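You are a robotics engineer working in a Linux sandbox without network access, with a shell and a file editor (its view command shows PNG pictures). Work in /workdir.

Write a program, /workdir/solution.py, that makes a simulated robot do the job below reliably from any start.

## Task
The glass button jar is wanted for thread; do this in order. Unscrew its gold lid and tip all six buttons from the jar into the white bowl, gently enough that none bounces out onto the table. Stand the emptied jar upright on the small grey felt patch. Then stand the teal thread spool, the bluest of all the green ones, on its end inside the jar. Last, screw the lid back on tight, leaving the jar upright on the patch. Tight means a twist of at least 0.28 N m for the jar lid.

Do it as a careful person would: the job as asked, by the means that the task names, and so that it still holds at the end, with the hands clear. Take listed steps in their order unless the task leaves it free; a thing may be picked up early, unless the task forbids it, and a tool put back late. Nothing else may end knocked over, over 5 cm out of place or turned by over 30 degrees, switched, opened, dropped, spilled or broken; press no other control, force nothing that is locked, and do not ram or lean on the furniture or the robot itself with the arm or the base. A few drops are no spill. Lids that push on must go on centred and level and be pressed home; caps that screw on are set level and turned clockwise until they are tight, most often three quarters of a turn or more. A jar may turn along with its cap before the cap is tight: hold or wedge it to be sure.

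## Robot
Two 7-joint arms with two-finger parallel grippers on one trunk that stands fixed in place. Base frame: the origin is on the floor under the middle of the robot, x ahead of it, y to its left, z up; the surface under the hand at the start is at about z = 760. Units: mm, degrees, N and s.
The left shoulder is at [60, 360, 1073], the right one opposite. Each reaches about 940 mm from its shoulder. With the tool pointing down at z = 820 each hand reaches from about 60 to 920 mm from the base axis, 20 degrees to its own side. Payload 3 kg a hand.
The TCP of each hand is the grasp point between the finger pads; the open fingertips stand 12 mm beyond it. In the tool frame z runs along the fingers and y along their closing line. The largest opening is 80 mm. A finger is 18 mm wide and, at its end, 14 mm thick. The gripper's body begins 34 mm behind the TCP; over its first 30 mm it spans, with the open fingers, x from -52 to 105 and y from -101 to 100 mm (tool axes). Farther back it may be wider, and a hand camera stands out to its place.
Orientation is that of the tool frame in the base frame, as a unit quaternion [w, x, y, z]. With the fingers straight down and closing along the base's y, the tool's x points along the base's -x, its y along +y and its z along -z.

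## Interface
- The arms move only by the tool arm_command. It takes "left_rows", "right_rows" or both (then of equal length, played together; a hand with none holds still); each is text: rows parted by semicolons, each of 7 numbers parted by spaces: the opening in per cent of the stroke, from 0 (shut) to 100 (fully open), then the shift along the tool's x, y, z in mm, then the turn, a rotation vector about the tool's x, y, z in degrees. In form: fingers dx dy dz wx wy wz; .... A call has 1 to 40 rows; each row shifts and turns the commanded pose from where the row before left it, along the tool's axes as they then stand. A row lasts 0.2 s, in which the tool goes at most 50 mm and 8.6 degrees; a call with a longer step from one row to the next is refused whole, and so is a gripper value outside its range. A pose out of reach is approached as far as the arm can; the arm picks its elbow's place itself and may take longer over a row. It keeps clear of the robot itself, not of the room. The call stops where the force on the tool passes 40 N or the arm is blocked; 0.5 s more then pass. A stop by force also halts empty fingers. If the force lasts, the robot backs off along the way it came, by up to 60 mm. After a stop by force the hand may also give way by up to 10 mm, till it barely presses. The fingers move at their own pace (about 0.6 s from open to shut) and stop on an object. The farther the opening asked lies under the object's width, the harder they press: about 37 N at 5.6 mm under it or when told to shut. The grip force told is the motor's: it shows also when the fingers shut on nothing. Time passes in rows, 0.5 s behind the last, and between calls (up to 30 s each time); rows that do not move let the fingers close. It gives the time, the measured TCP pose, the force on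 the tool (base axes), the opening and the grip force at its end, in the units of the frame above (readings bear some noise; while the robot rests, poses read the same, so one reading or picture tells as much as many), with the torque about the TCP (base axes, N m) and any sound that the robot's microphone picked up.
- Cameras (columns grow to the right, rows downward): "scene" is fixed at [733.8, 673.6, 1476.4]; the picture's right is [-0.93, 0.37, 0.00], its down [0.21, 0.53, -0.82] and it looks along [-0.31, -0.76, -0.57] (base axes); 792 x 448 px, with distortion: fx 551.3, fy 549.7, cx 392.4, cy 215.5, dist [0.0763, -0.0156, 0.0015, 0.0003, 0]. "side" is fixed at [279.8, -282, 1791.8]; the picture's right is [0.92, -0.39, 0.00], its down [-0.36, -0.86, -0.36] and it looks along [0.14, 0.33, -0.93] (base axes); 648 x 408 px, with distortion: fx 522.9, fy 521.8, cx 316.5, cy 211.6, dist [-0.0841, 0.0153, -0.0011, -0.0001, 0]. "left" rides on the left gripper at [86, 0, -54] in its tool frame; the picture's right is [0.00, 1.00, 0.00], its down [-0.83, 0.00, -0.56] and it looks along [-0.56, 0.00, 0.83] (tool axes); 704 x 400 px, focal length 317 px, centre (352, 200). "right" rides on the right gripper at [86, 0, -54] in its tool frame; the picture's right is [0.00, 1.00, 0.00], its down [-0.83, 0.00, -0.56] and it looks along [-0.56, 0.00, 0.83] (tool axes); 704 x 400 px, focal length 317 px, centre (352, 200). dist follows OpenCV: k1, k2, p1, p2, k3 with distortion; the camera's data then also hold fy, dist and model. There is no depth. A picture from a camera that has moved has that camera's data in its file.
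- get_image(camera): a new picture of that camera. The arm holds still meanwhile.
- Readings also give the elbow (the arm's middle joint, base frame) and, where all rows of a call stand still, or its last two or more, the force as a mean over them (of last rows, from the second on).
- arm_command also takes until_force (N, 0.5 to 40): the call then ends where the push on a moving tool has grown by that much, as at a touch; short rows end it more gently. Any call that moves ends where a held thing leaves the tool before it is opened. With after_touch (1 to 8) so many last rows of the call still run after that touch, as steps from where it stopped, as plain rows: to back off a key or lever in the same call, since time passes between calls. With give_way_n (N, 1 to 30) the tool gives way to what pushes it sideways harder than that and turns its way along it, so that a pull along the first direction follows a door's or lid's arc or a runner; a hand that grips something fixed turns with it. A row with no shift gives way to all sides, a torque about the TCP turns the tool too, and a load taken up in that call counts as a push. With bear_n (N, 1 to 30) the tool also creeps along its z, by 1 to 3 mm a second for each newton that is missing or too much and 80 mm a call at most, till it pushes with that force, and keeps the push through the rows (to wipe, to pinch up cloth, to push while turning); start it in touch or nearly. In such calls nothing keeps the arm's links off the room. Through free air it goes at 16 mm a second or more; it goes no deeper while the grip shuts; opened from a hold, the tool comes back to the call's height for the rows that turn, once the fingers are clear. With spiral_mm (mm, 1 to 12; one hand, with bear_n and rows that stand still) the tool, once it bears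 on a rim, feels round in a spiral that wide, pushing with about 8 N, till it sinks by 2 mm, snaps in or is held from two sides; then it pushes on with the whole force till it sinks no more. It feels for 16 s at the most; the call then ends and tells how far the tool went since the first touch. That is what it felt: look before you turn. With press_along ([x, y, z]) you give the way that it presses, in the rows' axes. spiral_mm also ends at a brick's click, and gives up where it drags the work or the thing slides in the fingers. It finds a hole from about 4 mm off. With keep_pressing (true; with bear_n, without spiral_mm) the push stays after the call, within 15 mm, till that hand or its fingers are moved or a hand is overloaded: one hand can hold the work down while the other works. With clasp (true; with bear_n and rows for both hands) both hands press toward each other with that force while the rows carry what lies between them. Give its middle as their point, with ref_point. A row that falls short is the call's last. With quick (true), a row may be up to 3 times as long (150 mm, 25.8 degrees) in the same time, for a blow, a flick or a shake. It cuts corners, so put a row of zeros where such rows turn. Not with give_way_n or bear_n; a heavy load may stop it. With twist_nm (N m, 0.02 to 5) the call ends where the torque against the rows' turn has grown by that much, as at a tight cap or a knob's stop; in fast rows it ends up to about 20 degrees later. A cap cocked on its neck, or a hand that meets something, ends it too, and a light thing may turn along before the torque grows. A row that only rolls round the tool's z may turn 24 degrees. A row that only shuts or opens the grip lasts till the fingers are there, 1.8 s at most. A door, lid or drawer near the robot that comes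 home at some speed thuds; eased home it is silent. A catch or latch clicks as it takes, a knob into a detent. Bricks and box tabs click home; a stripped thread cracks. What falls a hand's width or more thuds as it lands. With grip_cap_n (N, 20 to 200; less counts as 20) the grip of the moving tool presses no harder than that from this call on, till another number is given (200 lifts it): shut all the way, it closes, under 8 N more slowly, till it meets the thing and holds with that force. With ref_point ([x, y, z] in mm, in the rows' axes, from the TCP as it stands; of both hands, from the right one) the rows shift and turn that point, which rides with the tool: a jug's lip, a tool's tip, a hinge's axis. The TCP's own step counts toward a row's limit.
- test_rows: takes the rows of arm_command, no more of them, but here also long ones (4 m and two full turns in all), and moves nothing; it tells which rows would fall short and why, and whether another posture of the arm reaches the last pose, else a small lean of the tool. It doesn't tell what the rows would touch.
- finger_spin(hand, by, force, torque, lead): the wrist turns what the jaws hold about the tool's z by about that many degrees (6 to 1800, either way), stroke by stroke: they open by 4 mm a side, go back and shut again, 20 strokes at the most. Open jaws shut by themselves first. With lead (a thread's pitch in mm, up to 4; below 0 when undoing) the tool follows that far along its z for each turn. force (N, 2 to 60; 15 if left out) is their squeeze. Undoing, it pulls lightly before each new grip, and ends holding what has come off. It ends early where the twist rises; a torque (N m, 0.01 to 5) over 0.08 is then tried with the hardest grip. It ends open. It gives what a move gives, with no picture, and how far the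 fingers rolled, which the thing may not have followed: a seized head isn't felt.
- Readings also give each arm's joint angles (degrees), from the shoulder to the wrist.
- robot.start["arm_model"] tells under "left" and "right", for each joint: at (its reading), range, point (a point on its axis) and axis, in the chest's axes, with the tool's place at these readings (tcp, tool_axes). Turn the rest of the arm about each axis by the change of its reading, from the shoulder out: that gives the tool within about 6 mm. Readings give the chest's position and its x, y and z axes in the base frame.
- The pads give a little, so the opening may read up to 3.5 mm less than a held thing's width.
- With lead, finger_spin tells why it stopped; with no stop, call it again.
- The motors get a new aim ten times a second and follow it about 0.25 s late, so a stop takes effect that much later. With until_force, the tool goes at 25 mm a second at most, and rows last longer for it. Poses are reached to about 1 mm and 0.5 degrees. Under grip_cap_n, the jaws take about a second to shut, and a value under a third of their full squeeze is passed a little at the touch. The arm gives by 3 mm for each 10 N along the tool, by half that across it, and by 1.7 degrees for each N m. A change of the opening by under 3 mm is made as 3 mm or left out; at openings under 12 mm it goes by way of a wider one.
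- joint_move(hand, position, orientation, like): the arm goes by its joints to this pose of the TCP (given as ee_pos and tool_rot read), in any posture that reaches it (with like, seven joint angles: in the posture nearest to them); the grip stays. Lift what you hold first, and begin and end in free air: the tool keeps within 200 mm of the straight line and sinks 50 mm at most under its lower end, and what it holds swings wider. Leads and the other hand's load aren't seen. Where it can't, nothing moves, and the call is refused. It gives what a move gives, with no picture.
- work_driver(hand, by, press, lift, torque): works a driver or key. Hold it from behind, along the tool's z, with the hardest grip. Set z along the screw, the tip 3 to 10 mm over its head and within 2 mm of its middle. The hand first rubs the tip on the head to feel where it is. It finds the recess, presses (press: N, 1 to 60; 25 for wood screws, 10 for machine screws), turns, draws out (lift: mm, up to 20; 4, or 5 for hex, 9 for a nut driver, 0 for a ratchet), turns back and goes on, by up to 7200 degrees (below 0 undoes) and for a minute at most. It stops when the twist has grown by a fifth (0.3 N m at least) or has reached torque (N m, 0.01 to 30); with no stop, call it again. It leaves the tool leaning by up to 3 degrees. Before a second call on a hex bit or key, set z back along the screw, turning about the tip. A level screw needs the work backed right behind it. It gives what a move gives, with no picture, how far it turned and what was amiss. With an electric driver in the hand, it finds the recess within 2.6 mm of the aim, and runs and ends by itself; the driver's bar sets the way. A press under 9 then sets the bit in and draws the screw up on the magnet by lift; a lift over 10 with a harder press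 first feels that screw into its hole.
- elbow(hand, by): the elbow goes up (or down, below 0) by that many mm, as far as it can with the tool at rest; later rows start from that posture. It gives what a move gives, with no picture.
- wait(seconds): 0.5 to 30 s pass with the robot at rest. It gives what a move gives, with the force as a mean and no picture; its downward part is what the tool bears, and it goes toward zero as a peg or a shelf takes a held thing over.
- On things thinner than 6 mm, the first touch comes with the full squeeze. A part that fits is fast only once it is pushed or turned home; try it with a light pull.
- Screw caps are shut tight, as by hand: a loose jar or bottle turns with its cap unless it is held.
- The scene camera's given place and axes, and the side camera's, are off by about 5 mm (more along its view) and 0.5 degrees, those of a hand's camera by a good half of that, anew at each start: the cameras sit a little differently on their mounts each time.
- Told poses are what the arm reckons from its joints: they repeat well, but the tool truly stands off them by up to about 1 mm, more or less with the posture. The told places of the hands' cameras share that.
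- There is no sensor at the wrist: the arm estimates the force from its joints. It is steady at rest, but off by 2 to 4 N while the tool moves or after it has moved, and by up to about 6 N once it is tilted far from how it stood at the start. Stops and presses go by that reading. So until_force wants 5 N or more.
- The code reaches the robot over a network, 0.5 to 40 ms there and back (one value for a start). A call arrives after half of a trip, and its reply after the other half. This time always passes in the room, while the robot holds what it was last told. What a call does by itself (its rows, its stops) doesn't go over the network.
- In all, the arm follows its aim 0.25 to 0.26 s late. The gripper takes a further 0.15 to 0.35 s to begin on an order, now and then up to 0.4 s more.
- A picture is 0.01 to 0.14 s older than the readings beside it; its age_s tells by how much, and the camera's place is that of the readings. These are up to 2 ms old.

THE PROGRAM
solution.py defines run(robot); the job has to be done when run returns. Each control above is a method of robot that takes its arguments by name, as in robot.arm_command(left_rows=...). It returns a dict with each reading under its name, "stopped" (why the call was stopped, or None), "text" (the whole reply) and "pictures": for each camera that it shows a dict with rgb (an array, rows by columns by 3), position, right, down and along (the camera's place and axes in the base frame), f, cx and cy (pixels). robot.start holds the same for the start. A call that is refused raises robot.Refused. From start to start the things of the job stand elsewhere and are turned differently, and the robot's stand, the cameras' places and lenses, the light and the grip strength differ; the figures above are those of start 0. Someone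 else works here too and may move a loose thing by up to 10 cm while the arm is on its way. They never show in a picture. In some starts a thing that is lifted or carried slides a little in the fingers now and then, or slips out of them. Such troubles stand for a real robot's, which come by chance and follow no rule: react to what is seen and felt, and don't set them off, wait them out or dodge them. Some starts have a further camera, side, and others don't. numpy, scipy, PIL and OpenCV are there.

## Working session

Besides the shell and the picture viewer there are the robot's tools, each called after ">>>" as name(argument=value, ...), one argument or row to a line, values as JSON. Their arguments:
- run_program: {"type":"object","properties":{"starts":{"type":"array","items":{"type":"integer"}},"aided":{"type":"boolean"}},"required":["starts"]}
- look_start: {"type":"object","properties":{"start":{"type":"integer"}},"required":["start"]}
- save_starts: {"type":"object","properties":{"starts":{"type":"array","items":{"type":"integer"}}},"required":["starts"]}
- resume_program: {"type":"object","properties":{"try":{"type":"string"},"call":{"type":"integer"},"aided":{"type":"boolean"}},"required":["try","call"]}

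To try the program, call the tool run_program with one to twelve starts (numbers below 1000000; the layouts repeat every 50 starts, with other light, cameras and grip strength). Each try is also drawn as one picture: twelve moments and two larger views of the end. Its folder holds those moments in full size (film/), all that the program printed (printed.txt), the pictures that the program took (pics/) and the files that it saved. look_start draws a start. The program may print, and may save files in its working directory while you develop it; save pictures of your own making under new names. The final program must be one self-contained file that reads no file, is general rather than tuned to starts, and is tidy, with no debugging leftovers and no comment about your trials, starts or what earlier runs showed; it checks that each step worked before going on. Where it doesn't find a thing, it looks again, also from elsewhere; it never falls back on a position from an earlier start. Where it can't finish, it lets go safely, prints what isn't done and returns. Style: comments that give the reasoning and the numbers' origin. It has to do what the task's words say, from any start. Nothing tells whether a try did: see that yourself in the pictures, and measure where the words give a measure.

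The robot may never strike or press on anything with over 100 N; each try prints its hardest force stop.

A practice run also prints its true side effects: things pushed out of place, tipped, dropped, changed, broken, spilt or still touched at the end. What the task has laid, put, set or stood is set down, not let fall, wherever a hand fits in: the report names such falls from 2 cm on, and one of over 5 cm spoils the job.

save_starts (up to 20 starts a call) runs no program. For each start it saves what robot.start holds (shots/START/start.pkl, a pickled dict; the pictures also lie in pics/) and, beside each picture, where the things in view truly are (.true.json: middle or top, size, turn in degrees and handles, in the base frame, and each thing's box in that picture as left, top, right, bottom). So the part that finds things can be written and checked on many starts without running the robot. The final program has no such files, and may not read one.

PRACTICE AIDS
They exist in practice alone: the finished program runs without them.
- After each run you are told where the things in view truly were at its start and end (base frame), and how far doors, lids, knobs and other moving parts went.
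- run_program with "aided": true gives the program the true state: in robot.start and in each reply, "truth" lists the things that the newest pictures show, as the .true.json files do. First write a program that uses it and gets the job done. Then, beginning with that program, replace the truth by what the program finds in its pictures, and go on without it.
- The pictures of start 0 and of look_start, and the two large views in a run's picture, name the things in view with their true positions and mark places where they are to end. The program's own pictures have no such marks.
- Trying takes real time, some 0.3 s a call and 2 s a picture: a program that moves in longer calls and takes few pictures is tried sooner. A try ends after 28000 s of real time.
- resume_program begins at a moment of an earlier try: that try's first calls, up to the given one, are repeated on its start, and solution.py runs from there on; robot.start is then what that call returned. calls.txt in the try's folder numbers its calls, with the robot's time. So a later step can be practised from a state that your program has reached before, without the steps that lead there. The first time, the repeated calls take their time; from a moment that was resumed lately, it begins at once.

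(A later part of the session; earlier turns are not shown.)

```bash
cd /workdir; ls runs | tail -30; ./st 047
```

```text
040_start53
040_start56
040_start57
040_start58
040_start59
040_start61
040_start62
040_start64
040_start67
040_start68
040_start69
040_start75
041_start56
042_start56
043_start56
044_start56
045_start56
046_start62
047_start50
047_start55
047_start71
047_start72
047_start73
047_start76
047_start77
047_start78
047_start79
047_start83
047_start86
047_start87
047_start50 146:thud 171:shift_jar 197:shift_jar 218:shift_jar 233!jar_to_felt:the jar is not on the felt 242:shift_jar 263:shift_jar 289:shift_jar 310:shift_jar 325!jar_to_felt:the jar is not on the felt 334:shift_jar 369:insert_spool 372:roll_spool 392:pick_spoolF 410!pick_spool:the left hand was stopped: stopped in row 6 (left hand): the held thin 418:shift_jar 444:shift_jar 465:shift_jar 491:shift_jar 506!jar_to_felt:the jar is not on the felt 513:shift_jar 539:shift_jar 560:shift_jar 586:shift_jar 601!jar_to_felt:the jar is not on the felt 608:shift_jar 634:shift_jar 655:shift_jar 680:shift_jar 695!jar_to_felt:the jar is not on the felt 703:shift_jar 729:shift_jar 750:shift_jar 775:shift_jar 791!jar_to_felt:the jar is not on the felt 800:shift_jar 826:shift_jar 847:shift_jar 873:shift_jar 889!jar_to_felt:the jar is not on the felt 898:shift_jar 924:shift_jar 945:shift_jar 971:shift_jar 986!jar_to_felt:the jar is not on the felt 994:shift_jar 1019:shift_jar 1040:shift_jar 1065:shift_jar 1080!jar_to_felt:the jar is not on the felt | jar [389, 197, 812] t0 patch [372, 204, 761] t0 spool [595, 27, 788] t0 lid [520, 170, 767] t0
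047_start55 130:thud 162:insert_spool 165:roll_spool 183:pick_spoolF 200:pick_spoolT lean 0.34 lean 0.42 307:shift_jar | jar [332, 274, 812] t0 patch [336, 272, 761] t0 spool [332, 274, 795] t0 lid [332, 274, 857] t0
047_start71 162:insert_spool 165:roll_spool 182:pick_spoolF 199:pick_spoolT lean 0.16 lean 0.22 | jar [331, 456, 812] t0 patch [330, 462, 761] t0 spool [331, 455, 795] t0 lid [331, 456, 857] t0
047_start72 166:insert_spool 172:roll_spool 189:pick_spoolF 204!pick_spool:the left hand was stopped: stopped in row 6 (left hand): the held thin 218:insert_spool 230!pick_spool:the left hand was stopped: stopped in row 6 (left hand): the held thin 244:insert_spool 255!pick_spool:the left hand was stopped: stopped in row 6 (left hand): the held thin 269:insert_spool 283:pick_spoolT lean 0.11 lean 0.36 | jar [499, 272, 812] t0 patch [497, 272, 761] t0 spool [499, 272, 795] t0 lid [499, 272, 857] t0
047_start73 129:thud 163:insert_spool 165:roll_spool 182:pick_spoolF 198:pick_spoolT 205:REFUSED 214:REFUSED 214:REFUSED 214!rest:the right arm cannot get there lean 0.30 lean 0.28 lean 0.41 257:REFUSED | jar [353, 51, 812] t0 patch [355, 54, 761] t0 spool [351, 54, 795] t0 lid [353, 51, 857] t0
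047_start76 129:thud 163:insert_spool 166:roll_spool 183:pick_spoolF 200:pick_spoolT lean 0.20 lean 0.16 | jar [408, 346, 812] t0 patch [401, 351, 761] t0 spool [407, 346, 795] t0 lid [408, 346, 857] t0
047_start77 130:thud 164:insert_spool 167:roll_spool 185:pick_spoolF 204:pick_spoolT lean 0.49 lean 0.45 | jar [325, 135, 812] t0 patch [327, 136, 761] t0 spool [323, 139, 795] t0 lid [325, 135, 857] t0
047_start78 128:thud 164:insert_spool 166:roll_spool 184:pick_spoolF 200:pick_spoolT lean 0.51 lean 0.49 | jar [454, 141, 812] t0 patch [454, 140, 761] t0 spool [453, 142, 795] t0 lid [454, 141, 857] t0
047_start79 167:insert_spool 169:roll_spool 187:pick_spoolF 203:pick_spoolT 210:REFUSED lean 0.25 lean 0.16 | jar [446, 204, 812] t0 patch [448, 202, 761] t0 spool [446, 207, 795] t0 lid [446, 204, 857] t0
047_start83 162:insert_spool 164:roll_spool 181:pick_spoolF 197:pick_spoolT 223:REFUSED lean 4.87 233:rock_jar lean 1.12 lean 1.24 | jar [306, 247, 812] t0 patch [309, 246, 761] t0 spool [311, 256, 795] t0 lid [306, 247, 857] t0
047_start86 129:thud 162:insert_spool 165:roll_spool 182:pick_spoolF 199:pick_spoolT lean 0.16 lean 0.21 | jar [350, 420, 812] t0 patch [357, 422, 761] t0 spool [349, 419, 795] t0 lid [350, 420, 857] t0
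047_start87 126:thud 161:insert_spool 164:roll_spool 181:pick_spoolF 198:pick_spoolT lean 0.11 lean 0.12 | jar [411, 199, 812] t0 patch [398, 211, 761] t0 spool [408, 200, 795] t180 lid [411, 199, 857] t0
```

```bash
cd /workdir; cat src/f_job*
```

```text
# ---------------------------------------------------------------- how things are held

def ball_ring(radius, z, size, count=6):
    return np.column_stack([circle(radius, z)[::60 // count], np.full(count, size)])


# Balls that cover what is carried, in its own frame.
JAR_BALLS = np.vstack([ball_ring(20, 15, 14), ball_ring(20, 38, 14), ball_ring(20, 60, 14), ball_ring(13, 86, 14)])
LID_BALLS = ball_ring(19, -7.5, 8)
SPOOL_BALLS = np.array([(0, 0, z, SPOOL_R) for z in (-12, 0, 12)], float)
PAD = np.array([0.0, 0.0, 2.0])   # middle of the pads, which run from -8 to 12 along the tool's z
PAD_CORNERS = np.array([(x, 0, z) for x in (-9, 9) for z in (-8, 12)], float)
# Angles, from the holder's line, between which the lid hand can swing without meeting the holder's
# camera. The shorter strokes are for places close to its shoulder.
OPENING = ((-40, 40), (-50, 10), (-50, -10))
CLOSING = tuple(ends[::-1] for ends in OPENING)
PITCH = 4.0      # mm that the lid rises in a full turn
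TIGHT = 0.28     # N m, from the task
Hold = namedtuple("Hold", "cost holder heading postures ends")


def carried(T, balls):
    return np.column_stack([balls[:, :3] @ T[:3, :3].T + T[:3, 3], balls[:, 3]])


def pads_at(point, R):
    return pose(point - R @ PAD, R)


def side_hold(jar, heading, back=0.0):
    """The holder's pose: camera on top, fingers on the straight part of the jar.

    Pitched down by 8 degrees at this height, the box under the gripper clears the table by 8 mm;
    6 mm short of the axis, the gripper's body clears the glass.
    """
    return pose(jar + 53 * Z - (6 + back) * toward(heading), tool(heading + 180, -82))


def side_approach(jar, heading):
    return [moved(side_hold(jar, heading, 75), 60 * Z), side_hold(jar, heading, 75), side_hold(jar, heading)]


def top_hold(top, heading, lean=25):
    """A hold on the lid or the neck. Leaning by 25 degrees, the hand clears the holder's camera."""
    return pads_at(top - Z, tool(heading, lean))


def stroke(top, heading, start, end, rise=0.0):
    """The lid hand's poses from one angle to another, counted from the holder's line."""
    parts = np.linspace(0, 1, int(abs(end - start) / 5) + 2)
    return [top_hold(top + s * rise * Z, heading + 180 + start + s * (end - start)) for s in parts]


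def lid_work(top, heading, start, end):
    """The lid hand's way down beside the holder's camera and through one stroke."""
    poses = stroke(top, heading, start, end)
    return [moved(poses[0], 80 * Z + 25 * toward(heading)), moved(poses[0], 35 * Z), *poses[::3], poses[-1]]


def spool_hold(centre, top, at=SPOOL_L / 2 - 1, lean=30):
    """A hold on the lying spool, so far from its centre toward the end that top points to.

    The steeper the lean, the higher the hold, or the box on the hand meets other spools.
    """
    return pads_at(centre + at * top + (4 + max(0, lean - 30) / 2) * Z, tool(heading_of(top), -lean))


def pouring(bowl, heading, roll, held):
    """Tool poses, 10 degrees apart, that tip the jar toward heading with its lip low over the bowl.

    held is the jar's pose in the tool frame, and roll is how far the fingers point off the heading.
    Buttons slide out at about 130 degrees, so the poses go on to 150.
    """
    held = held @ pose(np.zeros(3), turn(Z, heading_of(held[2, :3])))
    balls = np.vstack([JAR_BALLS, carried(np.linalg.inv(held), BALLS[LINK == 7, 1:])])
    jars, lifts = [], []
    for tilt in range(0, 151, 10):
        tip = turn(Z, heading) @ turn(Y, tilt)
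        # The jar starts beside the bowl. Buttons leave the lip moving forward, so it ends 10 mm short.
        lip = bowl - np.interp(tilt, (0, 100), (100, 10)) * toward(heading)
        jars.append(pose(lip - tip @ (21, 0, JAR_H), tip @ turn(Z, roll)))
        x, y, z, size = carried(jars[-1], balls).T
        over = (np.hypot(x - bowl[0], y - bowl[1]) - BOWL_R + 3).clip(-50)
        rim = BOWL_H + np.sqrt(((size + 10) ** 2 - over ** 2).clip(0))
        floor = np.where(abs(over) < size + 10, np.maximum(rim, size), size + np.where(over < 0, 25, 12))
        # Upright, it is carried just higher than the rim: from there its camera sees the whole bowl.
        lifts.append(max((TABLE + floor - z).max(), np.interp(tilt, (0, 100), (JAR_H + BOWL_H + 10, 42))))
    # Smoothed upward, so that the jar does not bob.
    lifts = ndimage.uniform_filter1d(ndimage.maximum_filter1d(lifts, 3), 3)
    return [moved(jar, lift * Z) @ np.linalg.inv(held) for jar, lift in zip(jars, lifts)]


def laying_over(jar, heading, held):
    """Tool poses that lay the jar over toward heading, by 80 degrees and low above the table."""
    balls = np.vstack([JAR_BALLS, carried(np.linalg.inv(held), BALLS[LINK == 7, 1:])])
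    middle, poses = jar[:3, 3] + JAR_H / 2 * Z, []
    for tilt in range(0, 81, 10):
        T = pose(middle, turn(toward(heading + 90), tilt)) @ pose(-middle) @ jar
        _, _, z, size = carried(T, balls).T
        poses.append(moved(T, max(0, (TABLE + 18 + size - z).max()) * Z) @ np.linalg.inv(held))
    return poses


def upright(held, R, origin):
    """Tool pose near the orientation R that has the held thing upright, its origin at origin."""
    R = swing(R @ held[:3, 2], Z) @ R
    return pose(origin - R @ held[:3, 3], R)


# ---------------------------------------------------------------- the job

class Job:
    def __init__(self, robot):
        self.world = World()
        readings = dict(robot.start)
        self.left, self.right = (Hand(robot, side, readings, self.world) for side in ("left", "right"))
        self.left.other, self.right.other = self.right, self.left
        self.worker, self.holder = self.left, self.right
        self.jar = self.bowl = self.felt = self.lid = self.spool = None
        self.capped = True
        self.divide = None  # blueness that parts the teal thread from the other greens in this light
        self.hold = None   # how the holder has the jar, as long as that stands
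        self.tried = []    # places where work on the lid was begun
        self.blind = {}    # for each thing, camera places from which it was last looked for in vain

    # ---- looking

    def rest(self, hand):
        if np.linalg.norm(hand.pose[:3, 3] - hand.rest_pose[:3, 3]) > 20:
            hand.reach([[hand.rest_pose]])

    def survey(self):
        """Look the table over with both cameras: where the job's things are, and what else is there."""
        pairs = []
        # Straight down, then ahead, then from high enough to see the tops of tall things.
        for x, z, lean in ((380, 1160, -19), (450, 1160, 0), (330, 1340, 10)):
            for hand, y in ((self.left, 260), (self.right, -260)):
                hand.fingers(80)
                hand.go(pose((x, y, z), tool(0, lean)), step=45)
                first = hand.shoot()
                hand.shift(45 * Y)
                pairs.append((first, hand.shoot()))
        views = [(shot, shot.hit(shot.centre, TABLE)) for shot, _ in pairs]
        lids = [find_lid(shot, TABLE + LID_TOP, middle, 480, CAPPED_SHAPE) for shot, middle in views[:4]]
        lid = next((T[:3, 3] for T in lids if T is not None), None)
        bowl, felt = (max((find(shot, middle, 480) for shot, middle in views[:2]), key=lambda f: f[1])[0]
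                      for find in (find_bowl, find_felt))
        spool, self.divide = teal_among_greens(views)

        # The near looks need the clutter, and the clutter map needs the job's things taken out.
        heights, bare = clutter_map(pairs)
        seen = [p for p in (lid, spool) + tuple(T[:3, 3] for T in (bowl, felt) if T is not None) if p is not None]
        self.world.set_clutter(heights * (grid_points()[..., 0] > min(p[0] for p in seen)))
        self.rest(self.holder)
        self.jar = None if lid is None else at_height(lid, TABLE)
        self.see_jar()
        self.calibrate(self.worker)
        self.bowl = None if bowl is None else bowl[:3, 3]
        self.felt = felt
        self.spool = None if spool is None else pose(spool)
        self.see_felt()
        self.see_bowl()
        self.see_jar()

        points = grid_points()
        places = [(self.jar, JAR_R), (self.bowl, BOWL_R), (self.felt[:3, 3], 64)]
        # Only what lies beyond the nearest of the job's things is sure to be table and not floor.
        table = points[..., 0] > min(p[0] - 0.8 * radius for p, radius in places)
        own = np.any([apart(points, p) < radius + 22 for p, radius in places + [(p, 40) for p in seen if p is not spool]], 0)
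        self.world.set_clutter(heights * (table & ~own))
        self.world.bare = ndimage.distance_transform_edt(np.pad(table & (bare | own), 1), CELL)[1:-1, 1:-1]
        self.rest(self.worker)
        self.calibrate(self.holder)
        self.rest(self.holder)

    def calibrate(self, hand):
        """Measure where the hand's camera truly sits, by looking at the lid from three sides."""
        for _ in range(3):
            top, sightings, headings = self.jar + LID_TOP * Z, [], list(range(0, 360, 20))
            for _ in range(3):
                try:
                    shot = hand.look(top, 145, (0, 20, -20), headings)
                except Trouble:
                    break
                shot.frame = shot.told
                T = find_lid(shot, top[2], top, 40, CAPPED_SHAPE, ANY_HEIGHT)
                if T is not None:
                    sightings.append((shot.told, T))
                used = heading_of(shot.told[:3, 0]) - 90
                headings = [h for h in headings if abs((h - used + 180) % 360 - 180) > 70]
            if len(sightings) > 1:
                correction, misfit = camera_correction(sightings)
                if misfit < 2:
                    hand.correction = correction
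                    return
            self.see_jar(hand)   # the sightings disagree: the jar may have been moved meanwhile
        raise Trouble(f"the {hand.side} camera could not be checked")

    def locate(self, name, find, guess, z, distance, hand=None, **directions):
        """Pose of a thing, from a near look at where it was; failing that, from other and wider looks."""
        hand = hand or self.worker
        looks = [] if guess is None else [(guess, True), (guess, True), (guess, False)]
        looks += [((x, y), False) for x in (350, 580, 780) for y in (50, 330, -230)]
        failed = self.blind.setdefault(name, [])
        for _ in range(len(looks) + 5):
            if not looks:
                break
            place, near = looks.pop(0)
            target = at_height(place, z)
            try:
                shot = hand.look(target, distance if near else 340, avoid=failed, **directions if near else {})
            except Trouble:
                continue
            T = find(shot, target, 110 if near else 300)
            if T is None:
                failed.append(shot.place)
            elif near and apart(T[:3, 3], target) < 25:
                failed.clear()
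                self.shot = shot
                return T
            else:
                looks.insert(0, (T[:3, 3], True))
        raise Trouble(f"the {name} was not found")

    def on_felt(self, p, inset=0.0):
        """Whether p lies over the felt, at least inset mm from its edges."""
        if self.felt is None:
            return False
        local = self.felt[:3, :3].T @ (p - self.felt[:3, 3])
        return (abs(local[:2]) < np.array(FELT_SIZE) / 2 - inset).all()

    def set_jar(self, p):
        self.jar = at_height(p, TABLE + FELT_H * self.on_felt(p))
        self.world.things["jar"] = (self.jar, JAR_R, LID_TOP + 3)

    def jar_in(self, shot, near, reach):
        """The standing jar in a picture, by its lid or else by the ring on its neck."""
        base = TABLE + FELT_H * self.on_felt(near)
        T = find_lid(shot, base + LID_TOP, near, reach, CAPPED_SHAPE, (5, 5, 3, 0.01, 0.01, 0.01))
        if T is not None and abs(T[2, 3] - base - LID_TOP) < 15:
            self.capped = True
            return moved(T, -LID_TOP * Z)
        T = find_ring(shot, base, near, reach, (5, 5, 1, 0.01, 0.01, 0.01))
        self.capped &= T is None
        return T

    def see_jar(self, hand=None):
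        self.set_jar(self.locate("jar", self.jar_in, self.jar, TABLE + LID_TOP, 170, hand)[:3, 3])

    def see_bowl(self):
        self.set_bowl(self.locate("bowl", lambda *view: find_bowl(*view)[0], self.bowl, TABLE + BOWL_H, 300)[:3, 3])

    def set_bowl(self, p):
        self.bowl = p
        self.world.things["bowl"] = (p, BOWL_R, BOWL_H)

    def see_felt(self):
        def round_the_jar(shot, near, reach):
            if "jar" in self.world.things:
                shot.shown[shot.cover(JAR_SHAPE + self.jar)] = 0
            jar = self.holder.pose[:3, 3] if self.holder.cargo else self.jar
            return find_felt(shot, near, reach, jar, self.felt)[0]

        guess, directions = None if self.felt is None else self.felt[:3, 3], {}
        if self.on_felt(self.jar, -20):   # with the jar on it, most of it shows from beside a long edge
            along = heading_of(self.felt[:3, 0])
            directions = dict(headings=[along + a for a in (60, 90, 120, 240, 270, 300)], slants=(25, -25, 12, -12))
        self.felt = self.locate("felt", round_the_jar, guess, TABLE, 290, **directions)

    def see_lid(self):
        def lying(shot, near, reach):
            T = find_lid(shot, TABLE + LID_H, near, reach, slack=(5, 5, 2, 0.01, 0.01, 0.01))
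            return T if T is not None and abs(T[2, 3] - TABLE - LID_H) < 8 else None

        self.set_lid(self.locate("lid", lying, self.lid, TABLE + LID_H, 190)[:3, 3])

    def set_lid(self, p):
        self.lid = at_height(p, TABLE + LID_H + FELT_H * self.on_felt(p))
        self.world.things["lid"] = (self.lid - LID_H * Z, LID_R, LID_H)

    def see_spool(self):
        guess = None if self.spool is None else self.spool[:3, 3]
        self.set_spool(self.locate("teal spool", lambda *view: find_spool(*view, self.divide), guess, TABLE + SPOOL_R, 200))

    def set_spool(self, T):
        self.spool = T
        self.world.things["spool"] = (at_height(T[:3, 3], TABLE), 30, 2 * (T[2, 3] - TABLE))

    def free_spots(self, near, radius, count=8):
        """Places on the bare table with so much room round them, the nearest first."""
        points = grid_points()
        room = self.world.bare.copy()
        for foot, size, _ in [*self.world.things.values(), (self.felt[:3, 3], 75, 0)]:
            room = np.minimum(room, apart(points, foot) - size)
        points = points[room > radius]
        spots = []
        while len(points) and len(spots) < count:
            spots.append(points[apart(points, near).argmin()])
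            points = points[apart(points, spots[-1]) > 60]
        return spots

    # ---- carrying

    def take(self, hand, name, T, balls, width):
        """Shut the fingers on a thing at the pose T, and from now on plan with it in the hand."""
        hand.fingers(0)
        if not hand.holds(width):
            raise Trouble(f"the {name} is not in the fingers")
        hand.held = np.linalg.inv(hand.pose) @ T
< truncated lines 310-775 >
...fit through it."""
        T = self.over_mouth(R, 0)
        lowest = (PAD_CORNERS @ T[:3, :3].T + T[:3, 3])[:, 2].min()
        return moved(T, (self.jar[2] + JAR_H + 1.5 - lowest) * Z)

    def line_up(self, R):
        """Bring the held spool upright over the middle of the mouth, where it has 2.5 mm of play.

        A camera judges well only across its view. So the holder looks on from the side, and
        the ring, which both see, ties the two pictures together.
        """
        worker, holder = self.worker, self.holder
        ahead = heading_of(R[:, 2])
        sides = [(ahead + side * angle, slant) for side in (1, -1) for angle in (90, 110, 130) for slant in (60, 70)]
        try:
            holder.reach([[holder.view(self.jar + (JAR_H + 10) * Z, 240, h + flip, -slant if flip else slant)]
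                         for h, slant in sides for flip in (0, 180)])
        except Trouble:
            pass   # one view has to do; the way down is felt for in any case
        for _ in range(5):
            shots = [worker.shoot(), holder.shoot()]
            shots[1].hide_gripper(worker.pose, worker.read("opening"), 3)
            rings = [find_ring(shot, self.jar[2], self.jar, 30, (5, 5, 2, 0.01, 0.01, 0.01)) for shot in shots]
            if rings[0] is None:
                raise Trouble("the jar is no longer where it was")
            self.set_jar(rings[0][:3, 3])
            if rings[1] is None:
                shots.pop()
            else:
                shots[1].frame = moved(shots[1].frame, (rings[0] - rings[1])[:3, 3])
            self.see_spool_in_hand(*shots)
            T = self.over_mouth(R, 8)
            if np.linalg.norm(T[:3, 3] - worker.pose[:3, 3]) < 0.8:
                break
            worker.go(T, step=8)

    def insert_spool(self):
        worker = self.worker
        for _ in range(4):
            if self.pick_spool():
                break
            self.put_aside(worker, self.free_spots((self.jar + self.spool[:3, 3]) / 2, 72))
        else:
            raise Trouble("no hold on the spool's end")
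        turns = [tool(h, 60) for h in range(0, 360, 20)]
        R = turns[worker.reach([[self.over_mouth(R, 35), self.into_mouth(R)] for R in turns], skip=("jar",))]
        # The camera is under the hand now. 15 mm over the rim it still clears the jar, wherever
        # that may be, and sees the spool and the ring in one picture.
        worker.go(self.over_mouth(R, 15), step=10)
        self.line_up(R)
        self.descend(worker, self.into_mouth(R), 4)
        worker.fingers(55)
        worker.go(moved(worker.pose, 25 * Z), moved(worker.pose, 60 * Z - 50 * worker.pose[:3, 2]))
        self.spool = pose(self.jar)
        self.rest(self.holder)

    def rock_jar(self):
        """Stand a leaning spool up. With the jar on its side the spool comes to lie along the glass,
        and it stays there while the jar is slowly stood up again."""
        holder = self.holder
        holds = self.plan_hold(())
        self.rest(self.worker)
        self.hold_jar(holds)
        self.hold = None
        holder.shift(22 * Z, step=8)
        self.see_jar_in_hand()
        paths = [laying_over(holder.pose @ holder.held, h, holder.held) for h in range(0, 360, 30)]
        ranked = holder.rank(paths, from_here=True, bias=[(path[-1][2, 3] - TABLE) / 30 for path in paths])
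        path = next((paths[i] for _, i, _ in ranked if holder.can_follow(paths[i])), None)
        if path is None:
            raise Trouble("no room to rock the jar")
        holder.go(*path, step=10, twist=4)
        holder.go(*path[::-1], step=6, twist=2.5)
        self.see_jar_in_hand()
        self.stand_here(holder)
        self.release_jar()
        self.rest(holder)

    def spool_to_jar(self):
        self.rest(self.holder)
        self.jar_to_felt()
        if self.spool_in_jar() is None:
            self.insert_spool()
        self.keep_spool_upright()

    def keep_spool_upright(self):
        for _ in range(3):
            lean = self.spool_in_jar()
            if lean is None:
                raise Trouble("the spool is not in the jar")
            if lean < 2.5:
                return
            self.rock_jar()
        raise Trouble("the spool leans in the jar")

    def spool_in_jar(self):
        self.see_jar()
        return spool_lean(self.worker.look(self.jar + JAR_H * Z, 200, (0,)), self.jar)

    # ---- step 5: the lid goes back on

    def pick_lid(self):
        worker = self.worker
        self.see_lid()
        worker.fingers(80)
        holds = [top_hold(self.lid, h) for h in range(0, 360, 30)]
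        T = holds[worker.reach([[moved(T, 80 * Z), moved(T, 3 * Z)] for T in holds], skip=("lid",))]
        was, shot = self.lid, worker.shoot()
        seen = find_lid(shot, was[2], was, 40, slack=(5, 5, 1, 0.01, 0.01, 0.01))
        if seen is None or apart(seen[:3, 3], was) > 15:
            raise Trouble("the lid is no longer where it was")
        self.set_lid(seen[:3, 3])
        worker.go(moved(T, self.lid - was + 25 * Z))
        self.descend(worker, moved(T, self.lid - was), 3)
        self.take(worker, "lid", pose(self.lid), LID_BALLS, 2 * LID_R)
        worker.shift(60 * Z, step=12)
        if open_side_up(shot, seen[:3, 3]):
            self.pass_lid()
            raise Trouble("the lid lay open side up and had to be turned over")

    def pass_lid(self):
        """Turn the held lid over: the other hand takes it from the far face and becomes the worker."""
        giver, taker = self.worker, self.holder
        middle = (giver.arm.shoulder + taker.arm.shoulder) / 2 + 400 * X
        across = swing(Z, unit(taker.arm.shoulder - giver.arm.shoulder))
        over = pose(-LID_H * Z, turn(X, 180))
        closing = heading_of((giver.held @ over)[1, :3])   # the two pairs of fingers are to cross
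        holds = [top_hold(np.zeros(3), closing + flip, 0) for flip in (0, 180)]
        lids = [pose(middle, turn(Z, yaw) @ across @ turn(Z, roll)) for yaw in (-25, 0, 25) for roll in range(0, 360, 30)]
        gives = [[lid @ np.linalg.inv(giver.held @ over)] for lid in lids]
        takes = [[[lid @ moved(T, 100 * Z), lid @ T] for T in holds] for lid in lids]
        costs = {i: cost + more for cost, i, way in giver.rank(gives)
                 for more, _, _ in taker.rank(takes[i], other_q=way[-1], paired=True)[:1]}
        i = giver.reach(gives, bias=[costs.get(i, 100) for i in range(len(lids))])
        taker.fingers(80)
        T = takes[i][taker.reach(takes[i], paired=True)][-1]
        taker.go(moved(T, -25 * T[:3, 2]))
        self.descend(taker, T, 3)
        self.take(taker, "lid", lids[i], LID_BALLS, 2 * LID_R)
        giver.fingers(80)
        self.worker, self.holder = taker, giver
        giver.shift(90 * T[:3, 2], step=15)
        self.rest(giver)

    def seat_lid(self):
        """Set the held lid level on the neck, by the holder's camera, and give its top's place."""
        worker, holder = self.worker, self.holder
        self.see_jar_in_hand()
        neck = (holder.pose @ holder.held)[:3] @ (0, 0, RING_H, 1)
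        top = at_height(neck, self.jar[2] + LID_TOP + 3)   # the lid rests 3 mm above where it is tight
        R = worker.pose[:3, :3]
        # 20 mm higher its skirt, 12 mm deep, clears the rim even if the lid has swung in the fingers.
        worker.go(upright(worker.held, R, top + 40 * Z))
        worker.go(upright(worker.held, R, top + 20 * Z), step=8)
        for _ in range(4):
            shot = holder.shoot()
            shot.hide_gripper(worker.pose, worker.read("opening"), 2)
            T, share = fit_outline([(shot, goldness(shot))], LID_SHAPE, worker.pose @ worker.held, (3, 3, 3, 5, 5, 5), 6)
            if share < 0.4 or not worker.holds(2 * LID_R):
                raise Trouble("the lid slipped")
            worker.held = np.linalg.inv(worker.pose) @ T
            if apart(T[:3, 3], top) < 0.7 and angle_between(T[:3, 2], Z) < 1.5:
                break
            worker.go(upright(worker.held, R, top + 16 * Z), step=8)
        touched = worker.feel(upright(worker.held, R, top - 5 * Z), step=1, force=5)
        if touched and (worker.pose @ worker.held)[2, 3] > top[2] + 3:   # it has only 1.5 mm of play on the rim
            worker.follow([worker.pose], bear_n=6, spiral_mm=3, press_along=(-worker.pose[2, :3]).tolist())
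            worker.aim = worker.pose
        rest = (worker.pose @ worker.held)[:3, 3]
        if not touched or rest[2] > top[2] + 3:
            worker.shift(25 * Z, step=5)
            raise Trouble("the lid does not sit on the neck")
        return rest

    def close_jar(self):
        self.rest(self.holder)
        self.see_jar()
        if not self.capped:   # the last chance to look inside
            self.keep_spool_upright()
        holds = self.plan_hold(CLOSING)
        worker, holder = self.worker, self.holder
        self.rest(holder)
        if not self.capped:   # otherwise it is on from an earlier attempt
            self.pick_lid()
        self.lid_hand_over(holds[0])
        self.hold_jar(holds)
        self.lid_hand_over(self.hold)
        if self.capped:
            top = self.jar + (LID_TOP + 1.5) * Z
            worker.fingers(80)
            worker.go(moved(stroke(top, self.hold.heading, *self.hold.ends)[0], 30 * Z))
        else:
            top = self.seat_lid()
            worker.fingers(70)
            self.capped = True
        twist = self.screw_down(top)
        worker.fingers(80)
        worker.go(moved(worker.pose, 35 * Z), moved(worker.pose, 80 * Z + 25 * toward(self.hold.heading)))
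        shot = holder.shoot()
        T, share = fit_outline([(shot, goldness(shot))], CAPPED_SHAPE, pose(self.jar + LID_TOP * Z), ANY_WAY, 6)
        self.release_jar()
        # A cocked lid feels tight too, but it slants and stands high.
        if share > 0.5 and (angle_between(T[:3, 2], Z) > 6 or T[2, 3] > self.jar[2] + LID_TOP + 2.5):
            self.open_jar()
            raise Trouble("the lid sat crooked")
        if twist < 1.5 * TIGHT:
            raise Trouble("the lid is not tight")
        print(f"The lid is tightened to about {twist:.2f} N m.")
        self.let_go()

    def screw_down(self, top):
        """Turn the lid clockwise until it is tight, and give the greatest twist that was felt.

        The hands feel the twist with opposite signs; their mean is good to about 0.1 N m. It grows
        by 0.02 N m a degree, and from 0.7 on the fingers slip, so the aim is 0.6.
        """
        worker, holder = self.worker, self.holder
        heading, (start, end) = self.hold.heading, self.hold.ends
        lowest, best, unloaded = self.jar[2] + LID_TOP, 0.0, []

        def reading():
            return (worker.read("moment")[2] - holder.read("moment")[2]) / 2

        for _ in range(720 // (start - end)):
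            worker.go(top_hold(top, heading + 180 + start), twist=8, step=8)
            top = self.grip_lid(top)
            unloaded.append(reading())
            sink = max(PITCH * (end - start) / 360, lowest - top[2])
            worker.follow(stroke(top, heading, start, end, sink)[1:], twist=5, twist_nm=0.3)
            angle, beyond = (heading_of(worker.aim[:3, 1]) - 90 - heading) % 360 - 180, 0
            # From the first resistance on, go by small steps and read the twist after each.
            while True:
                twist = reading() - np.median(unloaded)
                best = max(best, twist)
                if best > 0.6 or beyond > 14:
                    return best
                if angle < end + 1:
                    break
                step = min(3 if twist > 0.15 else 8, angle - end)
                angle -= step
                beyond += step * (best > 1.5 * TIGHT)
                worker.follow([top_hold(top + sink * Z, heading + 180 + angle)])
            top = top + sink * Z
            worker.fingers(70)
            worker.go(*stroke(top, heading, angle, start), twist=8)
        return best

    # ---- when something goes wrong

    def free_worker(self):
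        worker = self.worker
        if worker.cargo and worker.holds(worker.width):
            if worker.cargo == "jar":
                self.stand_here(worker)
            elif worker.cargo == "spool" or not self.on_neck():
                worker.shift(40 * Z, step=10)
                self.put_aside(worker, self.free_spots(worker.pose[:3, 3], 72))
        if worker.cargo:
            worker.fingers(80)
        if worker.pose[2, 3] < TABLE + 170:
            worker.shift(70 * Z)

    def on_neck(self):
        """Whether the lid in the worker's fingers is down on the jar."""
        top = (self.worker.pose @ self.worker.held)[:3, 3]
        return apart(top, self.jar) < 10 and top[2] < self.jar[2] + LID_TOP + 8

    def free_holder(self):
        holder = self.holder
        if holder.cargo and holder.holds(holder.width) and self.hold is None:
            if not self.carry_jar(holder, self.free_spots(holder.pose[:3, 3], JAR_R + 20)):
                self.stand_here(holder)
        if holder.pose[2, 3] < TABLE + 100:
            self.release_jar()
        elif holder.cargo:
            holder.fingers(80)

    def stand_here(self, hand):
        below = at_height((hand.pose @ hand.held)[:3, 3], TABLE + FELT_H)
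        self.set_down(hand, upright(hand.held, hand.pose[:3, :3], below))

    def let_go(self):
        """Put down whatever is still held and bring both hands clear."""
        acts = [self.free_worker, self.free_holder, lambda: self.rest(self.worker), lambda: self.rest(self.holder)]
        for _ in range(4):   # one arm may have been in the other's way
            if all([self.attempt("letting go", act) for act in acts]):
                break
        self.worker, self.holder = self.left, self.right

    def attempt(self, name, step):
        try:
            step()
            return True
        except (Trouble, self.worker.robot.Refused) as trouble:
            print(f"While {name}: {trouble}")
            return False

    def persist(self, name, step):
        """Try a step until it works, each time anew with empty hands. Tells whether it did."""
        for _ in range(8):
            if self.attempt(name, step):
                return True
            self.let_go()
            if self.left.cargo or self.right.cargo:
                break
        return False


def run(robot):
    job = Job(robot)
    steps = [("finding the things", job.survey), ("unscrewing the lid", job.open_jar),
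             ("tipping the buttons into the bowl", job.pour), ("standing the emptied jar on the felt", job.check_empty),
             ("standing the spool in the jar", job.spool_to_jar), ("screwing the lid on", job.close_jar),
             ("leaving the jar on the felt", job.jar_to_felt)]
    for number, (name, step) in enumerate(steps):
        if not job.persist(name, step):
            print("Not done:", ", ".join(name for name, _ in steps[number:]))
            return
    job.let_go()
    print("Done.")
```

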